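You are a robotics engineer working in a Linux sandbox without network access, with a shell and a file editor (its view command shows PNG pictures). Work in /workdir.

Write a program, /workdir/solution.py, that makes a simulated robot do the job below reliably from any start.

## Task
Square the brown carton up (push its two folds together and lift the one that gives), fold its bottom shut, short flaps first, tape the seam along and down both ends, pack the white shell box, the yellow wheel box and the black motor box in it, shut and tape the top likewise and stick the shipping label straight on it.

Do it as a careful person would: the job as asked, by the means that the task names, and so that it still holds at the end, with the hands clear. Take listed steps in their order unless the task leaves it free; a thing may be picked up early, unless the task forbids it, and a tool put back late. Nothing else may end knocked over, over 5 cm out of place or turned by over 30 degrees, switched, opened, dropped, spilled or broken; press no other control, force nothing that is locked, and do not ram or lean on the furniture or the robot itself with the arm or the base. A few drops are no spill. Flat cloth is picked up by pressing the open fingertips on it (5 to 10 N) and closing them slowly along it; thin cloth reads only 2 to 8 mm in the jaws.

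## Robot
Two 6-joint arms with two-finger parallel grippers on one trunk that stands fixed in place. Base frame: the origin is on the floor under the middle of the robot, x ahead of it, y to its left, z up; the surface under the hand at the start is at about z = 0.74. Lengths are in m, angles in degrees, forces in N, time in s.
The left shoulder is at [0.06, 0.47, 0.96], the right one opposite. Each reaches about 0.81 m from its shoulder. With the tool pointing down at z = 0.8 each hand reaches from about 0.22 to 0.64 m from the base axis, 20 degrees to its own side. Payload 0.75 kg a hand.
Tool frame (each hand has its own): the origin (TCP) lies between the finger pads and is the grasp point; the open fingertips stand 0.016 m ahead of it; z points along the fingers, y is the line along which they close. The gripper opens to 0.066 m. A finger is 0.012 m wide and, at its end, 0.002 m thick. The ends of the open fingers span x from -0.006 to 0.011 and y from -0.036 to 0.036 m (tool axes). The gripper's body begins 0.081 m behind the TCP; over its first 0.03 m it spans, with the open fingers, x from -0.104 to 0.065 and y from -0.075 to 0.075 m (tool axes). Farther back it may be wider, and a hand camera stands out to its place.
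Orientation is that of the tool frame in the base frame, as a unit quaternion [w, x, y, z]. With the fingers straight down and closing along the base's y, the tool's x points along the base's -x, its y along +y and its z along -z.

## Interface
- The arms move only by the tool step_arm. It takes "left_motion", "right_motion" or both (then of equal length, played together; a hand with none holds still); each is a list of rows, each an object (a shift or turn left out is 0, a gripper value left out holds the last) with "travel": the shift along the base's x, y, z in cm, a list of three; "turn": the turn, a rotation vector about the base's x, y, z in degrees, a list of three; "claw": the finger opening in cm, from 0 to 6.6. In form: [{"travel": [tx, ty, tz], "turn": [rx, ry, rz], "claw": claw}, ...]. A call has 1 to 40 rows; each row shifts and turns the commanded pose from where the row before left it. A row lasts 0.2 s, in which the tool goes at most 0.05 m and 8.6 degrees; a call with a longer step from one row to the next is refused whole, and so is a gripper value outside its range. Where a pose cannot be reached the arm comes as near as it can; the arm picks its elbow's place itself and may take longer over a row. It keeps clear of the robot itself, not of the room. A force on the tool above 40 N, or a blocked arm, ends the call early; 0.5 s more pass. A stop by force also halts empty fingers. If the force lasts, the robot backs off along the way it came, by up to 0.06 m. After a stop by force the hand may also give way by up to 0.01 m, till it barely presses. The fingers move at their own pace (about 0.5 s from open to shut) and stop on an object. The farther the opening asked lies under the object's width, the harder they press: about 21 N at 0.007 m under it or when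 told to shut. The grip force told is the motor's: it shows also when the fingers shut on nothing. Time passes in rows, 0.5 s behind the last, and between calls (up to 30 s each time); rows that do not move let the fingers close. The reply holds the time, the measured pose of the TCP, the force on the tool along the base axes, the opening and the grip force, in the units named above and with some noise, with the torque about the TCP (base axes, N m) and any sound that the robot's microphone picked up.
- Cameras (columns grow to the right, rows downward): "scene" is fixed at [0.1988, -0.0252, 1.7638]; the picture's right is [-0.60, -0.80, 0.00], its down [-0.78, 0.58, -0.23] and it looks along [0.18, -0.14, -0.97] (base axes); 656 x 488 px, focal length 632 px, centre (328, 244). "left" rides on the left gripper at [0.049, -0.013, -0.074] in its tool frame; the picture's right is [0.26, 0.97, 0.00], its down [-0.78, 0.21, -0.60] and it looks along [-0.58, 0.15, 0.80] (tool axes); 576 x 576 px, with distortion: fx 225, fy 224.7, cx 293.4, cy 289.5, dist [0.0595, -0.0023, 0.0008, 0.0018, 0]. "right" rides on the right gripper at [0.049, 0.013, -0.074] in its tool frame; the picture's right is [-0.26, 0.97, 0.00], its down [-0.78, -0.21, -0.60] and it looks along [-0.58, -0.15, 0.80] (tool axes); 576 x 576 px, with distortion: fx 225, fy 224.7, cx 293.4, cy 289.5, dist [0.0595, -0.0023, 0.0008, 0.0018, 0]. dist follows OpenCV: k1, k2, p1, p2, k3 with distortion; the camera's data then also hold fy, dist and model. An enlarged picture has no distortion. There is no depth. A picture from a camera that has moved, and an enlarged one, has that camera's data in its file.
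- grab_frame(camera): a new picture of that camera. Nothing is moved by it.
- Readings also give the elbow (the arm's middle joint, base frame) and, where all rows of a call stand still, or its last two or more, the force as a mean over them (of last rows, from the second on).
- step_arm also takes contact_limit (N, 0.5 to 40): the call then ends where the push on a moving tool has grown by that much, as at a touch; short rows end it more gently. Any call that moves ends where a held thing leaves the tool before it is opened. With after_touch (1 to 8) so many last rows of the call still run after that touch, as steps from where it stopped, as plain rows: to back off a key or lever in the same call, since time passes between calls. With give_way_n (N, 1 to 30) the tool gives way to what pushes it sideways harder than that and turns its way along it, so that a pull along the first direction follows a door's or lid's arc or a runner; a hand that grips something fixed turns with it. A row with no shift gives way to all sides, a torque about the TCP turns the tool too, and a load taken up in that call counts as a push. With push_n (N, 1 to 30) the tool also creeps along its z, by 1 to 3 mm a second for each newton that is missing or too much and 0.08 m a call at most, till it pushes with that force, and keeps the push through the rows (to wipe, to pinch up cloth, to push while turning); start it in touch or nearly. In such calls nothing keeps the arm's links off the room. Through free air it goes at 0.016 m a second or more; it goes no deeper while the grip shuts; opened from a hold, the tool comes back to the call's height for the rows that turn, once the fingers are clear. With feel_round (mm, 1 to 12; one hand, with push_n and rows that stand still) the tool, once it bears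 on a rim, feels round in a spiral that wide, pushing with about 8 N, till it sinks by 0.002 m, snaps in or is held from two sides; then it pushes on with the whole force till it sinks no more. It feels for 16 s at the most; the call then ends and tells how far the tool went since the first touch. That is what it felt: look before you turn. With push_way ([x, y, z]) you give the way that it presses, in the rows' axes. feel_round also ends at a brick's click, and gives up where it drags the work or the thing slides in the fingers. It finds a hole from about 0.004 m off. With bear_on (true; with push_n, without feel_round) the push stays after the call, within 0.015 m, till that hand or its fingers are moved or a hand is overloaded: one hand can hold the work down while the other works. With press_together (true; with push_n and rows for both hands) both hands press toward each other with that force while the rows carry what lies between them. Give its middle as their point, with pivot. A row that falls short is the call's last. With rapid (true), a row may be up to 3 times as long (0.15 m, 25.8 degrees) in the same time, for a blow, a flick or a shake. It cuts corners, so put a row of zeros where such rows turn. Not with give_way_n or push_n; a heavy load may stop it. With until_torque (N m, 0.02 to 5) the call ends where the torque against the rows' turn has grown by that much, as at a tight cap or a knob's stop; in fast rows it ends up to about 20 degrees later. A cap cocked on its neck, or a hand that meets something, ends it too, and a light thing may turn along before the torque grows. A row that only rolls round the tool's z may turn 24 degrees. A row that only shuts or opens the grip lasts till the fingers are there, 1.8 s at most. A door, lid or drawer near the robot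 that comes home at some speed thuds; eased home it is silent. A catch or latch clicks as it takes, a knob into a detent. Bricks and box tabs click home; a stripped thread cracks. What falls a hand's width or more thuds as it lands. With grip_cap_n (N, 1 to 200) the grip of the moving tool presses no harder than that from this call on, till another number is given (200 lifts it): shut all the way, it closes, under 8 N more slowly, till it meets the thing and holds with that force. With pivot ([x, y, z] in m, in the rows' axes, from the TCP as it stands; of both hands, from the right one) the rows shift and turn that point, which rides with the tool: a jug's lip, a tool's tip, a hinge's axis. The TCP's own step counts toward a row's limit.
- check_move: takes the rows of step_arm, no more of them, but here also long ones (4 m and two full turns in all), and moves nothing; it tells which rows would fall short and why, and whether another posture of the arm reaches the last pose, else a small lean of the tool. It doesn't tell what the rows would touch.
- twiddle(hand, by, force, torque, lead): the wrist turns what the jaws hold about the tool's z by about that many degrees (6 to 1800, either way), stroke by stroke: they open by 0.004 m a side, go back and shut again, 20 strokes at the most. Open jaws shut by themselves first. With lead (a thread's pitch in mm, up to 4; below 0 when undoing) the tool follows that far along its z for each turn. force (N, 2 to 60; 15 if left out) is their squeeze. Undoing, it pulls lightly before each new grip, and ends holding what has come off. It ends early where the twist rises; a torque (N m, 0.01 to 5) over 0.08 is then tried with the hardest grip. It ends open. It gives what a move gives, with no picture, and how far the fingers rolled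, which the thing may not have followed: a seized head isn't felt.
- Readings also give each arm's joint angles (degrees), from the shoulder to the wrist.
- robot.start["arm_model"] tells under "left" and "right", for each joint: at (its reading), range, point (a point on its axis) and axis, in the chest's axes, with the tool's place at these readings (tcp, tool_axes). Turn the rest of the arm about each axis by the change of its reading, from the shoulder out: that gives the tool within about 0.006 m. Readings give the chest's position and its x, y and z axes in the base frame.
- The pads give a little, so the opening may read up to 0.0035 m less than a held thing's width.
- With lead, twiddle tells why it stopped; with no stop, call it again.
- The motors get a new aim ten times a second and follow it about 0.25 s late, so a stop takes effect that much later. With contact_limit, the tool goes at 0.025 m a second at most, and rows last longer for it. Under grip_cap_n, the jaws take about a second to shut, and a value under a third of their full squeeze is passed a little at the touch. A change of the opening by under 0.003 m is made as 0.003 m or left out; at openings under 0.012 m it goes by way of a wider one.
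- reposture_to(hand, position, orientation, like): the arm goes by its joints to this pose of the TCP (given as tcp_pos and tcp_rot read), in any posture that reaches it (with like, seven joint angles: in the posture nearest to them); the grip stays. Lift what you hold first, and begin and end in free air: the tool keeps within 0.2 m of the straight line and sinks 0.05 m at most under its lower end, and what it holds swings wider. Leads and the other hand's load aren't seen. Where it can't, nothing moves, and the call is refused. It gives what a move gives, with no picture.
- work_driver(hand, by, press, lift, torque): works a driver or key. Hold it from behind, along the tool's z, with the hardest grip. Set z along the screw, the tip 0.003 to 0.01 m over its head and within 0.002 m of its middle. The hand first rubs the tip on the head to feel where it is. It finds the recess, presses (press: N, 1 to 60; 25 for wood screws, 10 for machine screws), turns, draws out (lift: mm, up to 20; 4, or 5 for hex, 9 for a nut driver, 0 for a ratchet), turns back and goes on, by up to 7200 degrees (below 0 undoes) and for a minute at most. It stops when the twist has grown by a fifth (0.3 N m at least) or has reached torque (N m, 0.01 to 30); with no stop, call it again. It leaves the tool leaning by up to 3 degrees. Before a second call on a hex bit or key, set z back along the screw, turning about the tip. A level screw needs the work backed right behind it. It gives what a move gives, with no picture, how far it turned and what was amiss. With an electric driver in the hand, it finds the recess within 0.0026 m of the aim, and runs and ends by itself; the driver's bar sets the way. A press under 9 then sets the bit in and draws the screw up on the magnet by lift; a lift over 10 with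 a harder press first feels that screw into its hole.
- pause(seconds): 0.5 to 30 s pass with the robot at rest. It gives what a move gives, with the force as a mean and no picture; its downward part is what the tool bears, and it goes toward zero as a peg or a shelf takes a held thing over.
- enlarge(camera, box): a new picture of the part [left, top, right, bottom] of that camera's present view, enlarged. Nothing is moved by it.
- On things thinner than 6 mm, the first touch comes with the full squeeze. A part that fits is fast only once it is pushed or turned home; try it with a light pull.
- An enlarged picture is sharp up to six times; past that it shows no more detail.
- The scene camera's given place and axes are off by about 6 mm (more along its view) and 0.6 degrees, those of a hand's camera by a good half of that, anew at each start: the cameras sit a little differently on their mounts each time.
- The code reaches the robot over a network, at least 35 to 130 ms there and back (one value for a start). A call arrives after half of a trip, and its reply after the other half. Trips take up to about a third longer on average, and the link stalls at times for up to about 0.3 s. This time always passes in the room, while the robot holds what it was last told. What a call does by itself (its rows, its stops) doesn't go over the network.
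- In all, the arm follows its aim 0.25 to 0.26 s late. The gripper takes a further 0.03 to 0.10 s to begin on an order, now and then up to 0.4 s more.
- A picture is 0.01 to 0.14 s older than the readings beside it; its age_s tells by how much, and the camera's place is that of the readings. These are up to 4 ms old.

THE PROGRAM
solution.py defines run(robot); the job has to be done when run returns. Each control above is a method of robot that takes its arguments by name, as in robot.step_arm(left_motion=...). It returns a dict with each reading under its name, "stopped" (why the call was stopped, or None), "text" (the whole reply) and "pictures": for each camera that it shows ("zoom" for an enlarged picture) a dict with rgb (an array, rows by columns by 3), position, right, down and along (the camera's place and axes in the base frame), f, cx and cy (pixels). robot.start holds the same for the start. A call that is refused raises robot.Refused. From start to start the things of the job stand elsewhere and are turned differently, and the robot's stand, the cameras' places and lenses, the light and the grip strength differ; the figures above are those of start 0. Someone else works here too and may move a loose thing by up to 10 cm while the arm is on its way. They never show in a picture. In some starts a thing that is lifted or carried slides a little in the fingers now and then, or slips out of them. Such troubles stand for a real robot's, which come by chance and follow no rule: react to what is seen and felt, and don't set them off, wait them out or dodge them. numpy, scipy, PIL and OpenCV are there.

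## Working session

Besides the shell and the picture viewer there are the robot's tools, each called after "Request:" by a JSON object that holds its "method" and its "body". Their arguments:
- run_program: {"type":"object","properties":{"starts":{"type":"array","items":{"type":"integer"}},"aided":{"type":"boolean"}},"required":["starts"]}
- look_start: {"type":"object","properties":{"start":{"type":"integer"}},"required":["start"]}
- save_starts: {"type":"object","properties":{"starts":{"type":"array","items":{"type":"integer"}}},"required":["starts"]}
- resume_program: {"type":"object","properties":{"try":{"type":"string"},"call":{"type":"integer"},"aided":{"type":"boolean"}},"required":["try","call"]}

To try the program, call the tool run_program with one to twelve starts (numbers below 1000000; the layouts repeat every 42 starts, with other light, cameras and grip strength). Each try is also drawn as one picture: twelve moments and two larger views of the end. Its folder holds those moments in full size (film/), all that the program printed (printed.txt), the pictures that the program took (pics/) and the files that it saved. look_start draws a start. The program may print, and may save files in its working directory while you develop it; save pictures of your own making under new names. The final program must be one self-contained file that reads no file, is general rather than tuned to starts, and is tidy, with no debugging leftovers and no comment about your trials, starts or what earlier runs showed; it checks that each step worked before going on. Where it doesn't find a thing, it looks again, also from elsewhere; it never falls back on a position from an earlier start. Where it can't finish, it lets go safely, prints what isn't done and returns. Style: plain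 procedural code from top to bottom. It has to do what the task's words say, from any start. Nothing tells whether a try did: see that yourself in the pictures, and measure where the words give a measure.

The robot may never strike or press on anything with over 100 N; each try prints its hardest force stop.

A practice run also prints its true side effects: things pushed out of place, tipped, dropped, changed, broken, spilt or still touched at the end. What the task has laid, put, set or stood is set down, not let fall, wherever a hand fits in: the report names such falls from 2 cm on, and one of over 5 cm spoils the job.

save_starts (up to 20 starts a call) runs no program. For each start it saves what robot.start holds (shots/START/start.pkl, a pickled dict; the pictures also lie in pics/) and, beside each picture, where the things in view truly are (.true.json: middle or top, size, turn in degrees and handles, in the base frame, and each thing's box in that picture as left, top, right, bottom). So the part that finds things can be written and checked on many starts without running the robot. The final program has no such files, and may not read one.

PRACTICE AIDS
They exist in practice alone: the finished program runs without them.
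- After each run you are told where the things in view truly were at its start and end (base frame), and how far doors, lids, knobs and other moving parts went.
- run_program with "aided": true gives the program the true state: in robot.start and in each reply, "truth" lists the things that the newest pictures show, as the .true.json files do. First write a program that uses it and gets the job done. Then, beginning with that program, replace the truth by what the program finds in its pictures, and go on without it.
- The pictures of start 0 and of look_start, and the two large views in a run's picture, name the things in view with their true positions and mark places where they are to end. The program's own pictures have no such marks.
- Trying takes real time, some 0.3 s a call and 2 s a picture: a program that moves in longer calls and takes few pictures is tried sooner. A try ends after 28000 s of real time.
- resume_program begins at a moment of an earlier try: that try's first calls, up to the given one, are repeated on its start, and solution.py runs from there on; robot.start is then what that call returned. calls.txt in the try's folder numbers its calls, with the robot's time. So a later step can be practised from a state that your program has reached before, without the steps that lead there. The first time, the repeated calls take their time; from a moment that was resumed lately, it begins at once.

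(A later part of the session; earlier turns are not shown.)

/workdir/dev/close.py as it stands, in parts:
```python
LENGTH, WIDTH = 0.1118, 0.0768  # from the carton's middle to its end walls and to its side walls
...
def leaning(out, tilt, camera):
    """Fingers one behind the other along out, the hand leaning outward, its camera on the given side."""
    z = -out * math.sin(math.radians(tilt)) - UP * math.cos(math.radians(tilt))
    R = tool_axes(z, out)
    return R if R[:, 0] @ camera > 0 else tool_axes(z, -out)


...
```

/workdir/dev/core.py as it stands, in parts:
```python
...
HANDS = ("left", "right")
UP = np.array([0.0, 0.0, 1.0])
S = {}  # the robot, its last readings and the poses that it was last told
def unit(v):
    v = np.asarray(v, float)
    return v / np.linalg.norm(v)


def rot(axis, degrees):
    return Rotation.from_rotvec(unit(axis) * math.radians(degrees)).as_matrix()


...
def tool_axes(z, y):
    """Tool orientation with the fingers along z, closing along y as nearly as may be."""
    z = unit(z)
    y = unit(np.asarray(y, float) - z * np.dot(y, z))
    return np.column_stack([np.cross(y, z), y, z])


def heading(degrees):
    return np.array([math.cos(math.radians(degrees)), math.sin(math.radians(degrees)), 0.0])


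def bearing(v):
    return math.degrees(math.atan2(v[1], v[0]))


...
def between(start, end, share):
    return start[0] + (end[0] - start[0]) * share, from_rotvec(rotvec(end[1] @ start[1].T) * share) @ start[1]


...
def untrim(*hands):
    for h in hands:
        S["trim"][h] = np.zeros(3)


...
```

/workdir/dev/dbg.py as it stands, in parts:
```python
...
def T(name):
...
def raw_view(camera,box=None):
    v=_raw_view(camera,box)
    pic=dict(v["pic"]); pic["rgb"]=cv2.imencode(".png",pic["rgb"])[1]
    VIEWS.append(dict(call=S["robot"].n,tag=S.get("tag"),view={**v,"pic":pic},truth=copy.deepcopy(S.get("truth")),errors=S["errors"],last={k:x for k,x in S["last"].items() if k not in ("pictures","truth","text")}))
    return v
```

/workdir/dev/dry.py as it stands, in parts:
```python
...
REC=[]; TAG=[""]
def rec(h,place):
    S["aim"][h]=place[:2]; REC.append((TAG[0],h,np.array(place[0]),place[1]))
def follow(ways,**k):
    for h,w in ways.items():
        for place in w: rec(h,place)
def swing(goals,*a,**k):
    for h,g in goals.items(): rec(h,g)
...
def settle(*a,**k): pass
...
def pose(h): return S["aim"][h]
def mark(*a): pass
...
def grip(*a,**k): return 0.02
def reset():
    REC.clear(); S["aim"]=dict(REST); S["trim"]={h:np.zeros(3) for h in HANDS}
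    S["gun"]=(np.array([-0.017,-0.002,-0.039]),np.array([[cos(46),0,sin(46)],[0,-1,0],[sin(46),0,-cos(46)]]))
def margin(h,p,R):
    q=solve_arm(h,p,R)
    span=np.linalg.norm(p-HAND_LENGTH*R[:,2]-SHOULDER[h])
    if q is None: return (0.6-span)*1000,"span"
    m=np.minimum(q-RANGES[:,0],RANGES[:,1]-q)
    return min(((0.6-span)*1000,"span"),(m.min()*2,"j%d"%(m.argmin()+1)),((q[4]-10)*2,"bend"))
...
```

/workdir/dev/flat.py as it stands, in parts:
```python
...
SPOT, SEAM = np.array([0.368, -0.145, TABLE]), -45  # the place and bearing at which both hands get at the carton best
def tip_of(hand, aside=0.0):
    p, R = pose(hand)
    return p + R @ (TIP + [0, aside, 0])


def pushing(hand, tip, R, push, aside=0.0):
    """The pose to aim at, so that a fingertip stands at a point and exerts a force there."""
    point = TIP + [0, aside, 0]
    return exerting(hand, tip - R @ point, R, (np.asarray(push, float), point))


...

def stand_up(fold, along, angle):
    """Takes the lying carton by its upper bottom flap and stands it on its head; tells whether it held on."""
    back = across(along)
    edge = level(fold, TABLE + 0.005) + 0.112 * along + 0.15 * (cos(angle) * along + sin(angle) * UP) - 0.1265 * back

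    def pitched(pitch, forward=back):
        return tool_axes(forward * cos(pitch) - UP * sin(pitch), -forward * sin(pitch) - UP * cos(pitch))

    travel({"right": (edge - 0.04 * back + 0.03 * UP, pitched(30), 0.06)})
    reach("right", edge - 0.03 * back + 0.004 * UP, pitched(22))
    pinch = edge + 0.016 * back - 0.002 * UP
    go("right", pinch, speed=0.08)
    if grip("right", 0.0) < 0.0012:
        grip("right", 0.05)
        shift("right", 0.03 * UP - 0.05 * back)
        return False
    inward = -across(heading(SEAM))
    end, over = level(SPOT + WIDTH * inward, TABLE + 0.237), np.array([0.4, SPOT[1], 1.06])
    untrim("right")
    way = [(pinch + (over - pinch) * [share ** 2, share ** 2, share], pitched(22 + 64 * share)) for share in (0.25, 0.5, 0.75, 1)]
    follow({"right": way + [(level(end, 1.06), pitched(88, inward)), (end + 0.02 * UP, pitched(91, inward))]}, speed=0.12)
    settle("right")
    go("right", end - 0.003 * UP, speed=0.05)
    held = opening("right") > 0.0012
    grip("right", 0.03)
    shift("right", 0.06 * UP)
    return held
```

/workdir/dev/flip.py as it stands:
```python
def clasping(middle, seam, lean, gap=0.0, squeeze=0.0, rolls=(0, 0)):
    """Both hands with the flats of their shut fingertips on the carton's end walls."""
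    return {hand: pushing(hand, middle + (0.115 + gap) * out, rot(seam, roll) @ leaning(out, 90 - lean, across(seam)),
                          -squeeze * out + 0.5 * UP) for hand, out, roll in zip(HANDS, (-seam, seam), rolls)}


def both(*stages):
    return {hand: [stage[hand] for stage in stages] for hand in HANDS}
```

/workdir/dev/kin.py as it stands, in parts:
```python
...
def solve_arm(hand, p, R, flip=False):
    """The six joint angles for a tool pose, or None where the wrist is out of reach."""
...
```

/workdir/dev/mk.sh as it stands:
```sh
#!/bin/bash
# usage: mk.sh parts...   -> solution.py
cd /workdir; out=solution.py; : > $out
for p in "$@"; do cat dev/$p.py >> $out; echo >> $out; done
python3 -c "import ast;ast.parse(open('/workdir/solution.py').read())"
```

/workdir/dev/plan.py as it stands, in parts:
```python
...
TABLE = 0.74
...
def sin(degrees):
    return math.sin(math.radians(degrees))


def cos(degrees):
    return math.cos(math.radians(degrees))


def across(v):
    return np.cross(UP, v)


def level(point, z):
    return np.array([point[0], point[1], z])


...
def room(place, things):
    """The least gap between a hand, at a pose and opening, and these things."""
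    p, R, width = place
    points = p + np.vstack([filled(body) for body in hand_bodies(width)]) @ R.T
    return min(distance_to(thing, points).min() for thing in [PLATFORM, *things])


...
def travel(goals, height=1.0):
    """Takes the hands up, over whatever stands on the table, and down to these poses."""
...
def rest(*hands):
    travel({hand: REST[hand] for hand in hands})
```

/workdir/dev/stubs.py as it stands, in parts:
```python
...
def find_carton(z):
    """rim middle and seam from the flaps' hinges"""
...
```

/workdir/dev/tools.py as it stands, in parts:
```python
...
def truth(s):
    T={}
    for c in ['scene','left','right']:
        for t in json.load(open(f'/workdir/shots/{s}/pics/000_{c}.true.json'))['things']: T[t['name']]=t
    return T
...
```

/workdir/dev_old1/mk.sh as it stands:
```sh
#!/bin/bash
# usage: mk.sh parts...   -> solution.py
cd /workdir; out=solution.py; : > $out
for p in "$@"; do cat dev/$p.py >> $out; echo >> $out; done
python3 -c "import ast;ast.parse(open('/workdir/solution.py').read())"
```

```bash
cd /workdir; cat dev/dry.py dev/tools.py dev/kin.py; python3 - <<'E'
import sys; sys.path.insert(0,'dev')
from tools import *
import numpy as np
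for s in range(0,42):
    t={x['name']:x for x in truth(s)} if not isinstance(truth(s),dict) else truth(s)
    l=t.get('carton leaflet'); g=t.get('red tape gun'); f=t.get('label feeder')
    print(s, 'leaf',l and (l['centre'],l['yaw']), 'gun',g and g['centre'][:2],'feed',f and (f['centre'][:2],f['yaw']))
print(l)
E
```

```text
import sys,types,pickle,json
import numpy as np
src="".join(open('/workdir/dev/%s.py'%p).read() for p in "core kin plan close cal boxes flat tape".split())
exec(src)
np.set_printoptions(precision=3,suppress=True,linewidth=200)
REC=[]; TAG=[""]
def rec(h,place):
    S["aim"][h]=place[:2]; REC.append((TAG[0],h,np.array(place[0]),place[1]))
def follow(ways,**k):
    for h,w in ways.items():
        for place in w: rec(h,place)
def swing(goals,*a,**k):
    for h,g in goals.items(): rec(h,g)
travel=swing; lead=follow
def settle(*a,**k): pass
def flipped(h): return False
def pose(h): return S["aim"][h]
def mark(*a): pass
def gl(*a): pass
def see_gun(): pass
def grip(*a,**k): return 0.02
def reset():
    REC.clear(); S["aim"]=dict(REST); S["trim"]={h:np.zeros(3) for h in HANDS}
    S["gun"]=(np.array([-0.017,-0.002,-0.039]),np.array([[cos(46),0,sin(46)],[0,-1,0],[sin(46),0,-cos(46)]]))
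def margin(h,p,R):
    q=solve_arm(h,p,R)
    span=np.linalg.norm(p-HAND_LENGTH*R[:,2]-SHOULDER[h])
    if q is None: return (0.6-span)*1000,"span"
    m=np.minimum(q-RANGES[:,0],RANGES[:,1]-q)
    return min(((0.6-span)*1000,"span"),(m.min()*2,"j%d"%(m.argmin()+1)),((q[4]-10)*2,"bend"))
def closing(rim,X):
    TAG[0]="crease"; crease_short_flaps(rim,X); TAG[0]="catch"; catch_short_flaps(rim,X)
    for h in ("right","left"):
        TAG[0]="out"; draw_out(h,rim,X); TAG[0]="long"; fold_long_flap(h,rim,X)
    TAG[0]="tape"; lay_tape(rim,X)
def report():
    W={}
    for i,(t,h,p,R) in enumerate(REC):
        m=margin(h,p,R); k=t+h[0]
        if t=="tape" and h=="right": k+="F" if (p-rim)@X>0 else "N"
        if k not in W or m[0]<W[k][0]: W[k]=(*m,i)
    return W
if __name__=="__main__":
  for z in (0.917,0.841):
    for x,y,b in [(0.37,-0.13,-42),(0.368,-0.148,-46),(0.39,-0.13,-42),(0.35,-0.13,-42),(0.37,-0.105,-42),(0.37,-0.155,-42),(0.37,-0.13,-48),(0.37,-0.13,-36),(0.396,-0.082,-38)]:
        reset(); rim=np.array([x,y,z]); X=heading(b); closing(rim,X)
        print(z,x,y,b," ".join("%s %.0f%s"%(k,v[0],"" if v[1]=="span" else v[1]) for k,v in report().items() if v[0]<50))
import sys, json, glob, pickle, os
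sys.path.insert(0,'/workdir/dev')
from core import *
from sheet import sheet
np.set_printoptions(precision=4, suppress=True, linewidth=200)
def load(path):
    d=json.load(open(path.replace('.png','.json')))
    pic={k:(np.array(v) if isinstance(v,list) else v) for k,v in d.items()}
    pic['rgb']=cv2.imread(path)[...,::-1].copy()
    return pic
def ortho(pic,x0,x1,y0,y1,z,res=0.001,grid=0.0):
    # up = +x, left = +y
    xs=np.arange(x1,x0,-res); ys=np.arange(y1,y0,-res)
    P=np.stack(np.broadcast_arrays(xs[:,None],ys[None,:],z),-1)
    uv=project(pic,P).astype(np.float32)
    im=cv2.remap(np.ascontiguousarray(pic['rgb'][...,::-1]),uv[...,0]-0.5,uv[...,1]-0.5,cv2.INTER_LINEAR)
    if grid:
        o=im.copy()
        for x in np.arange(np.ceil(x0/grid)*grid,x1,grid):
            r=int(round((x1-x)/res)); cv2.line(o,(0,r),(im.shape[1],r),(255,0,0),1); cv2.putText(im,'%.2f'%x,(2,r-2),0,0.35,(0,0,0),1);cv2.putText(o,'%.2f'%x,(2,r-2),0,0.35,(0,0,0),1)
        for y in np.arange(np.ceil(y0/grid)*grid,y1,grid):
            c=int(round((y1-y)/res)); cv2.line(o,(c,0),(c,im.shape[0]),(255,0,0),1); cv2.putText(im,'%.2f'%y,(c+2,10),0,0.35,(0,0,0),1);cv2.putText(o,'%.2f'%y,(c+2,10),0,0.35,(0,0,0),1)
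        im=cv2.addWeighted(im,0.7,o,0.3,0)
    return im
def truth(s):
    T={}
    for c in ['scene','left','right']:
        for t in json.load(open(f'/workdir/shots/{s}/pics/000_{c}.true.json'))['things']: T[t['name']]=t
    return T
def start(s): return pickle.load(open(f'/workdir/shots/{s}/start.pkl','rb'))


SHOULDER = {"left": np.array([0.06, 0.47, 0.96]), "right": np.array([0.06, -0.47, 0.96])}
UPPER_ARM, UPPER_BEND, FOREARM, HAND_LENGTH = 0.3059, 11.15, 0.3, 0.1997
FRICTION = np.array([0.18, 0.8, 0.45, 0.21, 0.28, 0.2])  # degrees by which each joint trails its command
YIELD = np.array([0.25, 0.22, 0.3, 1.3, 0.55, 5.5])  # degrees by which each joint gives per N m
RANGES = np.array([[-175, 175], [-104, 70], [2, 178], [-175, 175], [-105, 126], [-175, 175]], float)


def solve_arm(hand, p, R, flip=False):
    """The six joint angles for a tool pose, or None where the wrist is out of reach."""
    side = 1 if hand == "right" else -1
    d = np.asarray(p) - HAND_LENGTH * R[:, 2] - SHOULDER[hand]
    span = np.linalg.norm(d)
    if not 0.05 < span < UPPER_ARM + FOREARM - 1e-4:
        return None
    pan = math.degrees(math.atan2(d[1], d[0]))
    rise = math.degrees(math.asin(d[2] / span))
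    upper = rise + math.degrees(math.acos((UPPER_ARM ** 2 + span ** 2 - FOREARM ** 2) / (2 * UPPER_ARM * span)))
    fore = rise - math.degrees(math.acos((FOREARM ** 2 + span ** 2 - UPPER_ARM ** 2) / (2 * FOREARM * span)))
    lean = 90 - UPPER_BEND - upper
    M = (rot(UP, pan) @ rot([0, 1, 0], -fore)).T @ R
    bend = math.degrees(math.acos(np.clip(M[0, 2], -1, 1)))
    roll = math.degrees(math.atan2(M[1, 2], -M[2, 2]))
    if flip:
        bend, roll = -bend, roll - math.copysign(180, roll)
    N = (rot([1, 0, 0], roll) @ rot([0, 1, 0], bend)).T @ M
    twist = math.degrees(math.atan2(N[2, 1], N[1, 1]))
    return np.array([side * pan, lean, 90 - fore - lean, side * roll, bend, side * twist])


def arm_pose(hand, q):
    side = 1 if hand == "right" else -1
    pan = side * q[0]
    upper, fore = math.radians(90 - UPPER_BEND - q[1]), math.radians(90 - q[1] - q[2])
    out = UPPER_ARM * math.cos(upper) + FOREARM * math.cos(fore)
    up = UPPER_ARM * math.sin(upper) + FOREARM * math.sin(fore)
    R = (rot(UP, pan) @ rot([0, 1, 0], -math.degrees(fore)) @ rot([1, 0, 0], side * q[3]) @ rot([0, 1, 0], q[4])
         @ rot([1, 0, 0], side * q[5]) @ rot([0, 1, 0], 90))
    return SHOULDER[hand] + out * heading(pan) + up * UP + HAND_LENGTH * R[:, 2], R


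def exerting(hand, p, R, *loads):
    """The pose to aim at, so that the soft arm stands at this one while it exerts forces at points (tool axes)."""
    q = solve_arm(hand, p, R, flipped(hand))
    if q is None:
        return p, R
    torques = np.zeros(6)
    for joint, step in enumerate(np.eye(6) * 0.01):
        moved, turned = arm_pose(hand, q + step)
        torques[joint] = sum(push @ (moved - p + (turned - R) @ point) for push, point in loads) / math.radians(0.01)
    return arm_pose(hand, q + YIELD * torques)
0 leaf None gun [0.389, -0.549] feed ([0.496, 0.138], -82.0)
1 leaf ([0.752, -0.056, 0.873], -92.0) gun None feed ([0.571, 0.181], -86.0)
2 leaf None gun [0.439, -0.599] feed ([0.573, 0.116], -91.0)
3 leaf None gun None feed ([0.524, 0.156], -92.0)
4 leaf None gun None feed ([0.577, 0.232], -90.0)
5 leaf None gun None feed ([0.625, 0.214], -89.0)
6 leaf ([0.738, -0.057, 0.873], -98.0) gun None feed ([0.557, 0.26], -86.0)
7 leaf ([0.648, -0.138, 0.873], -85.0) gun None feed ([0.497, 0.197], -102.0)
8 leaf ([0.741, 0.09, 0.873], -94.0) gun None feed ([0.52, 0.302], -81.0)
9 leaf None gun None feed ([0.572, 0.207], -96.0)
10 leaf None gun None feed None
11 leaf None gun None feed ([0.546, 0.195], -90.0)
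12 leaf None gun [0.439, -0.499] feed ([0.536, 0.133], -101.0)
13 leaf None gun [0.439, -0.499] feed ([0.567, 0.094], -102.0)
14 leaf None gun None feed ([0.559, 0.181], -80.0)
15 leaf None gun [0.389, -0.549] feed ([0.491, 0.158], -82.0)
16 leaf None gun [0.439, -0.599] feed ([0.507, 0.096], -89.0)
17 leaf ([0.699, 0.04, 0.873], -90.0) gun None feed ([0.496, 0.245], -90.0)
18 leaf None gun [0.389, -0.549] feed ([0.468, 0.146], -78.0)
19 leaf None gun None feed ([0.511, 0.107], -83.0)
20 leaf None gun [0.439, -0.449] feed None
21 leaf ([0.699, 0.032, 0.873], -84.0) gun None feed ([0.498, 0.241], -95.0)
22 leaf None gun None feed ([0.596, 0.145], -90.0)
23 leaf None gun None feed ([0.544, 0.198], -101.0)
24 leaf None gun None feed ([0.571, 0.107], -86.0)
25 leaf ([0.714, -0.031, 0.873], -98.0) gun None feed ([0.439, 0.23], -95.0)
26 leaf None gun None feed ([0.504, 0.241], -70.0)
27 leaf None gun None feed ([0.524, 0.308], -88.0)
28 leaf ([0.709, -0.016, 0.873], -91.0) gun None feed ([0.521, 0.259], -95.0)
29 leaf None gun [0.489, -0.549] feed ([0.614, 0.151], -87.0)
30 leaf None gun None feed ([0.557, 0.214], -95.0)
31 leaf None gun [0.389, -0.399] feed ([0.504, 0.278], -83.0)
32 leaf None gun [0.489, -0.399] feed ([0.547, 0.307], -84.0)
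33 leaf None gun [0.389, -0.549] feed ([0.464, 0.125], -80.0)
34 leaf None gun [0.439, -0.399] feed ([0.553, 0.291], -90.0)
35 leaf None gun None feed ([0.621, 0.139], -84.0)
36 leaf None gun None feed ([0.609, 0.238], -106.0)
37 leaf ([0.768, -0.035, 0.873], -94.0) gun [0.439, -0.449] feed None
38 leaf ([0.769, -0.057, 0.873], -99.0) gun [0.439, -0.599] feed ([0.551, 0.104], -92.0)
39 leaf None gun [0.439, -0.499] feed ([0.546, 0.195], -90.0)
40 leaf None gun None feed ([0.546, 0.245], -90.0)
41 leaf None gun None feed ([0.581, 0.308], -81.0)
None
```

```bash
cd /workdir
cat >> dev/stubs.py <<'E'
LOCAL={"left wall":(0.1118,0,0),"right wall":(-0.1118,0,0),"back wall":(0,-0.0768,0),"":(0,0.0768,0)}
def carton_pose(cams=("scene","right","left")):
    """middle of the walls and axes (X to the left wall, Z to the bottom) from the truth"""
    for cam in cams:
        raw_view(cam); d={t["name"][13:]:T(t["name"]) for t in S["truth"] if t["name"].startswith("brown carton") and "centre" in t}
        src=[LOCAL[k] for k in LOCAL if k in d]; dst=[d[k]["centre"] for k in LOCAL if k in d]
        for k,t in d.items():
            if k.endswith("flap"):
                side,end=k.split()[:2]; o=np.array(LOCAL["" if side=="front" else side+" wall"]); z=UP if end=="bottom" else -UP
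                src.append(o+0.0505*z+0.038*(z*cos(t["now"])-unit(o)*sin(t["now"]))); dst.append(t["centre"])
        if len(src)>=4:
            src=np.array(src,float); dst=np.array(dst); R=Rotation.align_vectors(dst-dst.mean(0),src-src.mean(0))[0].as_matrix()
            return dst.mean(0)-R@src.mean(0),R
    return None,None
E
cat > dev/x.py <<'E'
RESUME=232
FLAPS_SHOWN=[]
def ends(tag):
    m,L=carton_pose()
    if m is None: print(tag,"unseen"); return
    print("%-10s"%tag,"tipL",((tip_of("left")-m)@L*1000).round().astype(int),"tipR",((tip_of("right")-m)@L*1000).round().astype(int),"roll %.0f"%math.degrees(math.atan2(L[2,1],L[2,2])),"m",m,"brg %.0f"%bearing(L[:,0]),"lean %.0f %.0f"%tuple(math.degrees(math.acos(abs(L[:,0]@pose(h)[1][:,2]))) for h in HANDS))
def body():
    rim,X=find_carton(0.917); U=across(X)
    start=level(rim,0.862)-0.04*U
    travel({h:(*g,0.0) for h,g in clasping(start+0.02*UP,X,47,0.03).items()},1.02)
    swing(clasping(start,X,47,0.012)); ends("near")
    follow(both(clasping(start,X,47,0,3),clasping(start,X,47,0,10)),speed=0.04); ends("held"); mark("held")
    for u,z in ((0.005,0.875),(0.012,0.89),(0.02,0.903),(0.03,0.915),(0.03,0.925),(0.02,0.915),(0.02,0.9),(0.02,0.88),(0.02,0.865),(0.02,0.855)):
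        follow(both(clasping(level(start+u*U,z),X,47,0,10)),speed=0.04); ends("%.3f"%z)
    end=level(start+0.02*U,0.86)
    follow(both(clasping(end,X,47,0,0),clasping(end,X,47,0.02),clasping(end+0.1*UP,X,47,0.03))); ends("free")
E
bash dev/mk.sh core kin plan close cal boxes flat tape flip dbg gundbg stubs x
```

```text
(no output)
```

Request:
{"method": "resume_program", "body": {"try": "077_start2", "call": 232, "aided": true}}

```text
start 2: the program ran to its end; ended at 436 s after 30 calls; force stops 0; side effects: sold shell is still touched; sold wheels is still touched; sold motor is still touched; picture: runs/088_start2/film.png
truly, at the start (base frame, m): brown carton middle [0.361, -0.221, 0.742], turned -95.0 degrees; white shell box middle [0.459, -0.053, 0.774], turned -176.0 degrees; brown carton inside top [0.317, -0.217, 0.818], turned -95.0 degrees; yellow wheel box middle [0.319, -0.005, 0.755], turned -122.0 degrees; black motor box middle [0.43, 0.104, 0.758], turned 174.0 degrees; shipping label middle [0.535, 0.117, 0.815], turned -91.0 degrees; brown carton back top flap middle [0.435, -0.379, 0.751], turned to 0.0 degrees (shut 90.0, open 0.0); brown carton back wall middle [0.347, -0.37, 0.751], turned to 178.0 degrees (shut 90.0, open 0.0); brown carton back bottom flap middle [0.259, -0.362, 0.751], turned to 0.0 degrees (shut 90.0, open 0.0); brown carton front top flap middle [0.45, -0.23, 0.742], turned to 0.0 degrees (shut 90.0, open 0.0); brown carton left top flap middle [0.449, -0.194, 0.748], turned to 0.0 degrees (shut 90.0, open 0.0); red tape gun middle [0.439, -0.599, 0.769], turned 7.0 degrees; brown carton left wall middle [0.365, -0.186, 0.748], turned to 2.0 degrees (shut 90.0, open 0.0); brown carton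 left bottom flap middle [0.28, -0.178, 0.748], turned to 0.0 degrees (shut 90.0, open 0.0); label feeder middle [0.573, 0.116, 0.777], turned -91.0 degrees; brown carton front bottom flap middle [0.273, -0.213, 0.742], turned to 0.0 degrees (shut 90.0, open 0.0)
truly, at the end (base frame, m): brown carton middle [0.351, -0.139, 0.742], turned 140.0 degrees; white shell box middle [0.064, 0.262, 0.867], turned 1.0 degrees; yellow wheel box middle [0.106, 0.173, 0.848], turned 1.0 degrees; black motor box middle [-0.03, 0.162, 0.851], turned -3.0 degrees; shipping label middle [0.535, 0.117, 0.815], turned -91.0 degrees; brown carton right wall middle [0.266, -0.067, 0.819], turned to 90.7 degrees (shut 90.0, open 0.0); brown carton left wall middle [0.437, -0.212, 0.819], turned to 90.7 degrees (shut 90.0, open 0.0); brown carton right top flap middle [0.211, -0.132, 0.819], turned to 0.0 degrees (shut 90.0, open 0.0); brown carton back wall middle [0.352, -0.14, 0.895], turned to 89.3 degrees (shut 90.0, open 0.0); brown carton left top flap middle [0.382, -0.276, 0.819], turned to -0.0 degrees (shut 90.0, open 0.0); brown carton back top flap middle [0.295, -0.208, 0.895], turned to 1.0 degrees (shut 90.0, open 0.0); brown carton back bottom flap middle [0.385, -0.101, 0.857], turned to 90.0 degrees (shut 90.0, open 0.0); brown carton front bottom flap middle [0.383, -0.1, 0.78], turned to 90.2 degrees (shut 90.0, open 0.0); carton leaflet middle [0.709, -0.191, 0.873], turned -75.0 degrees; brown carton front top flap middle [0.293, -0.207, 0.743], turned to 1.2 degrees (shut 90.0, open 0.0); red tape gun middle [0.445, -0.593, 0.769], turned 6.0 degrees
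truly, parts that move: brown carton back top flap turns from 90 (shut) to 0 (open) degrees: 0 at the start, 0 to 1 on the way, 1 at the end; brown carton back wall turns from 90 (shut) to 0 (open) degrees: 178 at the start, 89.3 to 178 on the way, 89.3 at the end; brown carton back bottom flap turns from 90 (shut) to 0 (open) degrees: 0 at the start, 0 to 90.1 on the way, 90 at the end; brown carton front top flap turns from 90 (shut) to 0 (open) degrees: 0 at the start, 0 to 1.2 on the way, 1.2 at the end; brown carton left top flap turns from 90 (shut) to 0 (open) degrees: 0 at the start, 0 to 0 on the way, -0 at the end; brown carton left wall turns from 90 (shut) to 0 (open) degrees: 2 at the start, 2 to 90.7 on the way, 90.7 at the end; brown carton left bottom flap turns from 90 (shut) to 0 (open) degrees: 0 at the start, 0 to 90 on the way, 90 at the end; brown carton front bottom flap turns from 90 (shut) to 0 (open) degrees: 0 at the start, 0 to 90.3 on the way, 90.2 at the end
restored 083 call 233
   carton 0.361 -0.132 z=0.915 brg -40.5 b=90 f=90 l=90 r=90 th [90.7, 90.7] spread 0.0040
near       tipL [-125  -39   -2] tipR [128 -40  -4] roll -0 m [ 0.361 -0.132  0.866] brg -40 lean 46 47
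held       tipL [-107  -40    0] tipR [120 -41  -9] roll -0 m [ 0.356 -0.13   0.867] brg -40 lean 45 47
## MARK held call 240 t=420.8
0.875      tipL [-106  -41   -1] tipR [120 -41 -10] roll -3 m [ 0.359 -0.123  0.873] brg -40 lean 49 44
0.890      tipL [-106  -41   -3] tipR [120 -41 -10] roll -12 m [ 0.364 -0.119  0.883] brg -40 lean 48 44
0.903      tipL [-106  -40   -4] tipR [120 -40  -9] roll -24 m [ 0.369 -0.113  0.889] brg -40 lean 48 45
0.915      tipL [-106  -40   -7] tipR [120 -41  -7] roll -73 m [ 0.362 -0.122  0.876] brg -40 lean 48 45
0.925      tipL [-106  -40   -8] tipR [120 -42  -7] roll -74 m [ 0.361 -0.121  0.885] brg -40 lean 47 46
0.915      tipL [-106  -41   -7] tipR [120 -42  -6] roll -74 m [ 0.353 -0.129  0.876] brg -41 lean 43 49
0.900      tipL [-106  -41   -7] tipR [120 -42  -7] roll -74 m [ 0.354 -0.13   0.865] brg -40 lean 44 48
0.880      tipL [-106  -41   -7] tipR [120 -42  -7] roll -78 m [ 0.353 -0.132  0.844] brg -40 lean 45 47
0.865      tipL [-106  -42   -8] tipR [120 -42  -7] roll -86 m [ 0.348 -0.137  0.827] brg -40 lean 45 48
0.855      tipL [-106  -42   -8] tipR [121 -40  -7] roll -90 m [ 0.347 -0.139  0.819] brg -40 lean 46 47
free       tipL [-139 -135   -5] tipR [ 152 -135   -7] roll -90 m [ 0.347 -0.139  0.819] brg -40 lean 47 47
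## END call 262
```

```bash
cd /workdir
cat > /tmp/su.py <<'E'
exec(open('/workdir/dev/dry.py').read().split('if __name__')[0])
def pitched(pitch, forward, sign=1): return tool_axes(forward * cos(pitch) - UP * sin(pitch), sign*(-forward * sin(pitch) - UP * cos(pitch)))
def check(way,h="right"):
    worst=(9,""); prev=None; jump=0
    for a,b in zip(way,way[1:]):
        for s in np.linspace(0,1,12):
            p,R=between(a,b,s); q=solve_arm(h,p,R); m=margin(h,p,R); worst=min(worst,m) if worst[0]!=9 else m
            if q is not None:
                if prev is not None: jump=max(jump,np.abs(q-prev).max())
                prev=q
    return worst,jump
for b in (-40,-50,-58,-70,-85,-100,-111):
  for mx,my in ((0.33,-0.2),(0.39,-0.2),(0.39,-0.05),(0.33,-0.05),(0.36,-0.13)):
    along=heading(b); back=across(along)
    edge=np.array([mx,my,0.895])-0.1265*back+(0.075*0*along)
    out=[]
    for sign in (1,-1):
      for fin in (-135,45):
        inward=heading(fin); pinch=edge+0.016*back
        end, over = level(SPOT + WIDTH * inward, TABLE + 0.2), np.array([0.4, SPOT[1], 1.06])
        way=[(edge-0.04*back+0.03*UP,pitched(30,back,sign)),(edge-0.03*back,pitched(22,back,sign)),(pinch,pitched(22,back,sign))]
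        way+=[(pinch + (over - pinch) * [share ** 2, share ** 2, share], pitched(22 + 64 * share,back,sign)) for share in (0.25, 0.5, 0.75, 1)]
        way+=[(level(end, 1.06), pitched(88, inward,sign)), (end, pitched(91, inward,sign))]
        w,j=check(way); out.append("%4.0f%-4s j%3.0f"%(w[0],w[1],j))
    print(b,mx,my," | ".join(out),solve_arm("right",pinch,pitched(22,back)).round())
E
python3 /tmp/su.py
```

```text
-40 0.33 -0.2   -7j3   j344 |   -7j3   j344 |   -7j3   j 16 |   -7j3   j 16 [ 29.  -5. 174. 156.  58.  95.]
-40 0.39 -0.2   -7j6   j349 |   -7j6   j349 |   16j3   j 16 |    2span j 11 [ 17.   1. 163. 142.  55. 100.]
-40 0.39 -0.05  -15bend j344 |  -15bend j 84 |  -15bend j276 |  -15bend j276 [  54.   11.  145. -174.   44.   88.]
-40 0.33 -0.05   -2j6   j344 |   -1bend j 20 |   -1bend j340 |   -1bend j340 [  68.    8.  151. -158.   48.   81.]
-40 0.36 -0.13  -13bend j344 |  -13bend j304 |  -13bend j 56 |  -13bend j 56 [ 46.   2. 161. 175.  51.  91.]
-50 0.33 -0.2   -7j3   j 17 |   -7j3   j 17 |   -7j3   j344 |   -7j3   j343 [  61.   -5.  174. -156.   58.   85.]
-50 0.39 -0.2  -18bend j226 |  -18bend j226 |  -18bend j344 |  -18bend j134 [ 38.  -0. 166. 177.  54.  91.]
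-50 0.39 -0.05   12bend j 16 |    2span j 11 |   -7j6   j349 |   -7j6   j349 [  66.   12.  142. -146.   46.   75.]
-50 0.33 -0.05   27bend j 16 |    2span j  8 |   -6j6   j352 |   -6j6   j352 [  79.   11.  146. -131.   51.   71.]
-50 0.36 -0.13    7bend j 16 |    2span j 14 |   -9j6   j346 |   -9j6   j346 [  64.    3.  159. -152.   52.   81.]
-58 0.33 -0.2    8j3   j 16 |    2span j  8 |  -10j6   j353 |   -6j6   j353 [  80.   -2.  169. -127.   60.   79.]
-58 0.39 -0.2    8bend j 16 |    2span j 14 |  -10j6   j346 |   -4j6   j346 [  55.    0.  165. -154.   54.   83.]
-58 0.39 -0.05   34bend j 16 |    2span j  7 |  -10j6   j353 |   -7j6   j353 [  73.   15.  137. -126.   49.   66.]
-58 0.33 -0.05   48bend j 16 |    2span j  6 |  -10j6   j355 |  -10j6   j355 [  86.   14.  139. -113.   54.   63.]
-58 0.36 -0.13   31bend j 16 |    2span j  8 |  -10j6   j353 |   -8j6   j353 [  75.    6.  155. -129.   55.   74.]
-70 0.33 -0.2   36j3   j 15 |    2span j  5 |   -7j6   j355 |   -7j6   j355 [  93.    4.  159. -100.   64.   71.]
-70 0.39 -0.2   32j3   j 15 |    2span j  6 |   -9j6   j354 |   -9j6   j354 [  73.    4.  157. -119.   58.   73.]
-70 0.39 -0.05   53span j 15 |    2span j  5 |   -8j6   j356 |   -8j6   j356 [  81.   20.  127. -102.   56.   55.]
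-70 0.33 -0.05   53span j 15 |    2span j  5 |   -7j6   j356 |   -7j6   j356 [ 91.  20. 128. -93.  62.  54.]
-70 0.36 -0.13   53span j 15 |    2span j  5 |   -6j6   j355 |   -6j6   j355 [  85.   11.  144. -104.   60.   64.]
-85 0.33 -0.2   52span j 13 |    2span j  5 |   -9j6   j357 |   -9j6   j357 [ 96.  12. 143. -80.  70.  63.]
-85 0.39 -0.2   52span j 13 |    2span j  5 |  -10j6   j357 |  -10j6   j357 [ 82.  12. 143. -92.  65.  63.]
-85 0.39 -0.05   52span j 13 |    2span j  5 |  -10j6   j357 |  -10j6   j357 [ 85.  29. 110. -82.  67.  45.]
-85 0.33 -0.05   52span j 13 |    2span j  5 |   -8j6   j357 |   -8j6   j357 [ 94.  29. 110. -76.  73.  46.]
-85 0.36 -0.13   52span j 13 |    2span j  5 |   -7j6   j357 |   -7j6   j357 [ 89.  19. 129. -83.  68.  55.]
-100 0.33 -0.2   49span j 12 |    2span j  5 |  -10j6   j357 |   -9j6   j357 [ 94.  20. 127. -67.  79.  57.]
-100 0.39 -0.2   49span j 12 |    2span j  5 |  -10j6   j357 |   -8j6   j357 [ 83.  20. 127. -75.  73.  55.]
-100 0.39 -0.05   49span j 12 |    2span j  5 |  -10j6   j358 |   -9j6   j358 [ 85.  39.  89. -69.  81.  37.]
-100 0.33 -0.05   49span j 12 |    2span j  5 |  -10j6   j358 |   -9j6   j358 [ 93.  39.  89. -65.  86.  40.]
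-100 0.36 -0.13   49span j 12 |    2span j  5 |  -10j6   j358 |   -9j6   j358 [ 89.  28. 111. -69.  79.  49.]
-111 0.33 -0.2   47span j 11 |    2span j  6 |  -10j6   j358 |  -10j6   j358 [ 91.  26. 114. -60.  86.  54.]
-111 0.39 -0.2   47span j 11 |    2span j  6 |   -9j6   j358 |   -9j6   j358 [ 82.  27. 113. -66.  81.  51.]
-111 0.39 -0.05   37j2   j 11 |    2span j  6 |   -9j6   j358 |   -9j6   j358 [ 84.  49.  70. -64.  92.  32.]
-111 0.33 -0.05   36j2   j 11 |    2span j  6 |   -9j6   j358 |   -9j6   j358 [ 91.  48.  71. -60.  97.  35.]
-111 0.36 -0.13   47span j 11 |    2span j  6 |   -8j6   j358 |   -8j6   j358 [ 87.  36.  96. -62.  88.  45.]
```

```bash
cd /workdir; python3 - <<'E'
import re
s=open('dev/flat.py').read()
i=s.index('def stand_up')
s=s[:i]+'''def stand_up(edge, back, tall):
    """Takes the lying carton by the edge of its upper flap and stands it with that end up; tells whether it held on."""
    askew = rot([0, 1, 0], np.clip(bearing(back) - 15, 0, 30))

    def pitched(pitch, forward=back):
        return tool_axes(forward * cos(pitch) - UP * sin(pitch), -forward * sin(pitch) - UP * cos(pitch)) @ askew

    ahead = unit(level(pitched(22)[:, 2], 0))
    travel({"right": (edge - 0.04 * ahead + 0.03 * UP, pitched(30), 0.06)})
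    reach("right", edge - 0.03 * ahead + 0.004 * UP, pitched(22))
    pinch = edge + 0.016 * back - 0.002 * UP
    go("right", pinch, speed=0.08)
    if grip("right", 0.0) < 0.0012:
        grip("right", 0.05)
        shift("right", 0.03 * UP - 0.05 * ahead)
        return False
    inward = -across(heading(SEAM))
    end, over = level(SPOT + WIDTH * inward, TABLE + tall - 0.016), np.array([0.4, SPOT[1], TABLE + tall + 0.07])
    untrim("right")
    way = [(pinch + (over - pinch) * [share ** 2, share ** 2, share], pitched(22 + 64 * share)) for share in (0.25, 0.5, 0.75, 1)]
    follow({"right": way + [(level(end, over[2]), pitched(88, inward)), (end + 0.02 * UP, pitched(91, inward))]}, speed=0.12)
    settle("right")
    go("right", end - 0.003 * UP, speed=0.05)
    held = opening("right") > 0.0012
    grip("right", 0.03)
    shift("right", 0.06 * UP)
    return held
'''
open('dev/flat.py','w').write(s)
E
cat > dev/flip.py <<'E'


def clasping(axle, seam, gap=0.0, squeeze=0.0):
    """Both hands with the flats of their shut fingertips on the carton's end walls."""
    return {hand: pushing(hand, axle + (0.115 + gap) * out, leaning(out, 43, across(seam)), -squeeze * out + 0.5 * UP)
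            for hand, out in zip(HANDS, (-seam, seam))}


def both(*stages):
    return {hand: [stage[hand] for stage in stages] for hand in HANDS}


def clasp(axle, seam):
    travel({hand: (*place, 0.0) for hand, place in clasping(axle + 0.02 * UP, seam, 0.03).items()}, 1.02)
    swing(clasping(axle, seam, 0.012))
    follow(both(clasping(axle, seam, 0, 3), clasping(axle, seam, 0, 10)), speed=0.04)


def unclasp(axle, seam):
    follow(both(clasping(axle, seam), clasping(axle, seam, 0.02), clasping(axle + 0.1 * UP, seam, 0.03)))


def lay_over(middle, seam):
    """Lifts the near side of the carton, so that it tips away from the robot, and lays it on its side."""
    axle, goal, turned = level(middle - 0.04 * across(seam), TABLE + 0.122), np.array([0.385, -0.11, 0]), heading(-68)
    clasp(axle, seam)
    follow(both(*[clasping(axle + ahead * across(seam) + up * UP, seam, 0, 10) for ahead, up in ((0.012, 0.028), (0.03, 0.06))]),
           speed=0.03)
    turns = [clasping(level(axle + (goal - axle) * share, TABLE + 0.18), unit(seam + (turned - seam) * share), 0, 10)
             for share in (0.33, 0.67, 1)]
    follow(both(*turns, clasping(level(goal, TABLE + 0.114), turned, 0, 10)), speed=0.05, spin=15)
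    unclasp(level(goal, TABLE + 0.119), turned)
E
sed -i 's/core kin plan close cal boxes flat tape"/core kin plan close cal boxes flat tape flip"/' dev/dry.py
cat > /tmp/su.py <<'E'
exec(open('/workdir/dev/dry.py').read().split('if __name__')[0])
def reach(h,p,R=None,**k): rec(h,(p,S["aim"][h][1] if R is None else R))
go=reach
def shift(h,by,**k): rec(h,(S["aim"][h][0]+by,S["aim"][h][1]))
def opening(h): return 0.003
def check(h):
    way=[(p,R) for t,hh,p,R in REC if hh==h]
    worst=(999,""); prev=None; jump=0; rm=1
    for k,(a,b) in enumerate(zip(way,way[1:])):
        rm=min(rm,room((*b,0.0),[]))
        for s in np.linspace(0,1,12):
            p,R=between(a,b,s); q=solve_arm(h,p,R); m=(*margin(h,p,R),k); worst=min(worst,m)
            if q is not None:
                if prev is not None: jump=max(jump,np.abs(q-prev).max())
                prev=q
    return "%4.0f%-4s@%d j%3.0f room %.3f"%(*worst,jump,rm)
for b in (-50,-58,-68,-85,-111):
  out=[]
  for mx,my in ((0.33,-0.2),(0.39,-0.2),(0.39,-0.11),(0.33,-0.05)):
    reset(); along=heading(b); back=across(along)
    stand_up(np.array([mx,my,0.895])-0.1265*back,back,0.253); out.append(check("right"))
  print(b," | ".join(out))
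reset(); stand_up(np.array([0.39,-0.11,0.895])-0.1265*heading(22),heading(22),0.177); print(check("right"))
for x,y,b in [(0.37,-0.13,-42),(0.368,-0.148,-46),(0.39,-0.13,-42),(0.35,-0.13,-42),(0.37,-0.105,-42),(0.37,-0.165,-42),(0.37,-0.13,-52),(0.37,-0.13,-34)]:
    reset(); lay_over(np.array([x,y,0.8]),heading(b)); print(x,y,b,check("left"),check("right"))
E
python3 /tmp/su.py
```

```text
-50   -1j5  @6 j 16 room 0.010 |   -1j5  @6 j 16 room 0.016 |   -1j5  @6 j 16 room 0.016 |   -1j5  @6 j 16 room 0.010
-58   20j5  @6 j 15 room 0.012 |   20j5  @6 j 15 room 0.018 |   20j5  @6 j 15 room 0.018 |   20j5  @6 j 15 room 0.012
-68   42j3  @1 j 14 room 0.015 |   39j3  @0 j 14 room 0.018 |   44span@5 j 14 room 0.018 |   44span@5 j 14 room 0.015
-85   50span@5 j 13 room 0.016 |   50span@5 j 13 room 0.016 |   50span@5 j 13 room 0.016 |   50span@5 j 13 room 0.016
-111   46span@5 j 11 room 0.016 |   46span@5 j 11 room 0.019 |   46span@5 j 11 room 0.019 |   37j2  @0 j 11 room 0.016
  65bend@3 j 14 room 0.018
0.37 -0.13 -42    0bend@8 j  6 room 0.042   32j6  @11 j  2 room 0.206
0.368 -0.148 -46    0bend@8 j  6 room 0.042   32j6  @11 j  1 room 0.206
0.39 -0.13 -42    0bend@8 j  6 room 0.042   32j6  @11 j  2 room 0.206
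0.35 -0.13 -42    0bend@8 j  6 room 0.042   32j6  @11 j  1 room 0.206
0.37 -0.105 -42    0bend@8 j  6 room 0.042   32j6  @11 j  2 room 0.206
0.37 -0.165 -42    0bend@8 j  6 room 0.042   32j6  @11 j  1 room 0.206
0.37 -0.13 -52    0bend@8 j  6 room 0.042   32j6  @11 j  1 room 0.206
0.37 -0.13 -34    0bend@8 j  6 room 0.042   32j6  @11 j  2 room 0.206
```

```bash
cd /workdir; sed -i 's/heading(-68)/heading(-55)/' dev/flip.py; cat >> /tmp/su.py <<'E'
for b in (-48,-52,-55,-60):
    back=across(heading(b)); reset(); stand_up(np.array([0.385,-0.11,0.895])-0.1265*back,back,0.177); print(b,check("right"))
E
python3 /tmp/su.py | tail -12
cat > dev/x.py <<'E'
RESUME=232
FLAPS_SHOWN=[]
def ends(tag):
    m,L=carton_pose()
    if m is None: print(tag,"unseen"); return
    print("%-10s"%tag,"roll %.0f"%math.degrees(math.atan2(L[2,1],L[2,2])),"m",m,"brg %.0f"%bearing(L[:,0])); return m,L
def body():
    rim,X=find_carton(0.917)
    lay_over(rim,X); mark("lying"); rest("left"); m,L=ends("lying")
    back=unit(level(L[:,2],0))
    print(stand_up(m+0.0768*UP-0.1265*back,back,0.177)); mark("upright"); ends("upright"); find_carton(0.841)
E
bash dev/mk.sh core kin plan close cal boxes flat tape flip dbg gundbg stubs x
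```

```text
0.37 -0.13 -42   -3bend@10 j  7 room 0.042   37j6  @11 j  1 room 0.237
0.368 -0.148 -46   -3bend@10 j  7 room 0.042   37j6  @11 j  1 room 0.228
0.39 -0.13 -42   -3bend@10 j  7 room 0.042   37j6  @11 j  1 room 0.250
0.35 -0.13 -42   -3bend@10 j  7 room 0.042   37j6  @11 j  1 room 0.217
0.37 -0.105 -42   -3bend@10 j  7 room 0.042   37j6  @11 j  1 room 0.236
0.37 -0.165 -42   -3bend@10 j  7 room 0.042   37j6  @11 j  1 room 0.237
0.37 -0.13 -52   -3bend@10 j  7 room 0.042   37j6  @11 j  1 room 0.218
0.37 -0.13 -34   -3bend@10 j  7 room 0.042   34span@4 j  2 room 0.250
-48   26j5  @6 j 15 room 0.016
-52   36j5  @6 j 14 room 0.017
-55   43j5  @6 j 14 room 0.018
-60   55j5  @6 j 14 room 0.017
```

Request:
{"method": "resume_program", "body": {"try": "077_start2", "call": 232, "aided": true}}

```text
start 2: the program ran to its end; ended at 468 s after 28 calls; force stops 0; side effects: sold shell is still touched; sold wheels is still touched; sold motor is still touched; picture: runs/089_start2/film.png
truly, at the start (base frame, m): brown carton middle [0.361, -0.221, 0.742], turned -95.0 degrees; white shell box middle [0.459, -0.053, 0.774], turned -176.0 degrees; brown carton inside top [0.317, -0.217, 0.818], turned -95.0 degrees; yellow wheel box middle [0.319, -0.005, 0.755], turned -122.0 degrees; black motor box middle [0.43, 0.104, 0.758], turned 174.0 degrees; shipping label middle [0.535, 0.117, 0.815], turned -91.0 degrees; brown carton back top flap middle [0.435, -0.379, 0.751], turned to 0.0 degrees (shut 90.0, open 0.0); brown carton back wall middle [0.347, -0.37, 0.751], turned to 178.0 degrees (shut 90.0, open 0.0); brown carton back bottom flap middle [0.259, -0.362, 0.751], turned to 0.0 degrees (shut 90.0, open 0.0); brown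 carton front top flap middle [0.45, -0.23, 0.742], turned to 0.0 degrees (shut 90.0, open 0.0); brown carton left top flap middle [0.449, -0.194, 0.748], turned to 0.0 degrees (shut 90.0, open 0.0); red tape gun middle [0.439, -0.599, 0.769], turned 7.0 degrees; brown carton left wall middle [0.365, -0.186, 0.748], turned to 2.0 degrees (shut 90.0, open 0.0); brown carton left bottom flap middle [0.28, -0.178, 0.748], turned to 0.0 degrees (shut 90.0, open 0.0); label feeder middle [0.573, 0.116, 0.777], turned -91.0 degrees; brown carton front bottom flap middle [0.273, -0.213, 0.742], turned to 0.0 degrees (shut 90.0, open 0.0)
truly, at the end (base frame, m): brown carton middle [0.419, -0.083, 0.792], turned -45.0 degrees; white shell box middle [0.064, 0.262, 0.867], turned 1.0 degrees; brown carton inside top [0.365, -0.137, 0.748], turned -45.0 degrees; yellow wheel box middle [0.106, 0.173, 0.848], turned 1.0 degrees; shipping label middle [0.535, 0.117, 0.815], turned -91.0 degrees; brown carton back top flap middle [0.304, -0.196, 0.881], turned to -12.1 degrees (shut 90.0, open 0.0); brown carton right top flap middle [0.444, -0.215, 0.877], turned to 0.0 degrees (shut 90.0, open 0.0); brown carton left top flap middle [0.285, -0.058, 0.877], turned to -0.0 degrees (shut 90.0, open 0.0); brown carton back wall middle [0.31, -0.191, 0.793], turned to 89.3 degrees (shut 90.0, open 0.0); brown carton front top flap middle [0.419, -0.083, 0.881], turned to 1.2 degrees (shut 90.0, open 0.0); brown carton right wall middle [0.444, -0.215, 0.792], turned to 90.7 degrees (shut 90.0, open 0.0); brown carton left wall middle [0.285, -0.058, 0.792], turned to 90.7 degrees (shut 90.0, open 0.0); brown carton back bottom flap middle [0.336, -0.163, 0.742], turned to 89.9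 degrees (shut 90.0, open 0.0); brown carton right bottom flap middle [0.417, -0.188, 0.746], turned to 89.9 degrees (shut 90.0, open 0.0); brown carton left bottom flap middle [0.311, -0.085, 0.746], turned to 89.9 degrees (shut 90.0, open 0.0); brown carton front bottom flap middle [0.392, -0.11, 0.742], turned to 90.2 degrees (shut 90.0, open 0.0)
truly, parts that move: brown carton back top flap turns from 90 (shut) to 0 (open) degrees: 0 at the start, -12.1 to 1 on the way, -12.1 at the end; brown carton back wall turns from 90 (shut) to 0 (open) degrees: 178 at the start, 89.3 to 178 on the way, 89.3 at the end; brown carton back bottom flap turns from 90 (shut) to 0 (open) degrees: 0 at the start, 0 to 90.1 on the way, 89.9 at the end; brown carton front top flap turns from 90 (shut) to 0 (open) degrees: 0 at the start, 0 to 1.3 on the way, 1.2 at the end; brown carton left top flap turns from 90 (shut) to 0 (open) degrees: 0 at the start, 0 to 0 on the way, -0 at the end; brown carton left wall turns from 90 (shut) to 0 (open) degrees: 2 at the start, 2 to 90.7 on the way, 90.7 at the end; brown carton left bottom flap turns from 90 (shut) to 0 (open) degrees: 0 at the start, 0 to 90 on the way, 89.9 at the end; brown carton front bottom flap turns from 90 (shut) to 0 (open) degrees: 0 at the start, 0 to 90.3 on the way, 90.2 at the end
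restored 083 call 233
   carton 0.361 -0.132 z=0.915 brg -40.5 b=90 f=90 l=90 r=90 th [90.7, 90.7] spread 0.0040
## MARK lying call 243 t=431.6
lying      roll -90 m [ 0.385 -0.103  0.819] brg -55
True
## MARK upright call 258 t=467.6
upright    roll -180 m [ 0.359 -0.137  0.792] brg 135
   carton 0.359 -0.137 z=0.841 brg -44.6 b=-12 f=1 l=-0 r=0 th [90.7, 90.7] spread 0.0040
## END call 260
```

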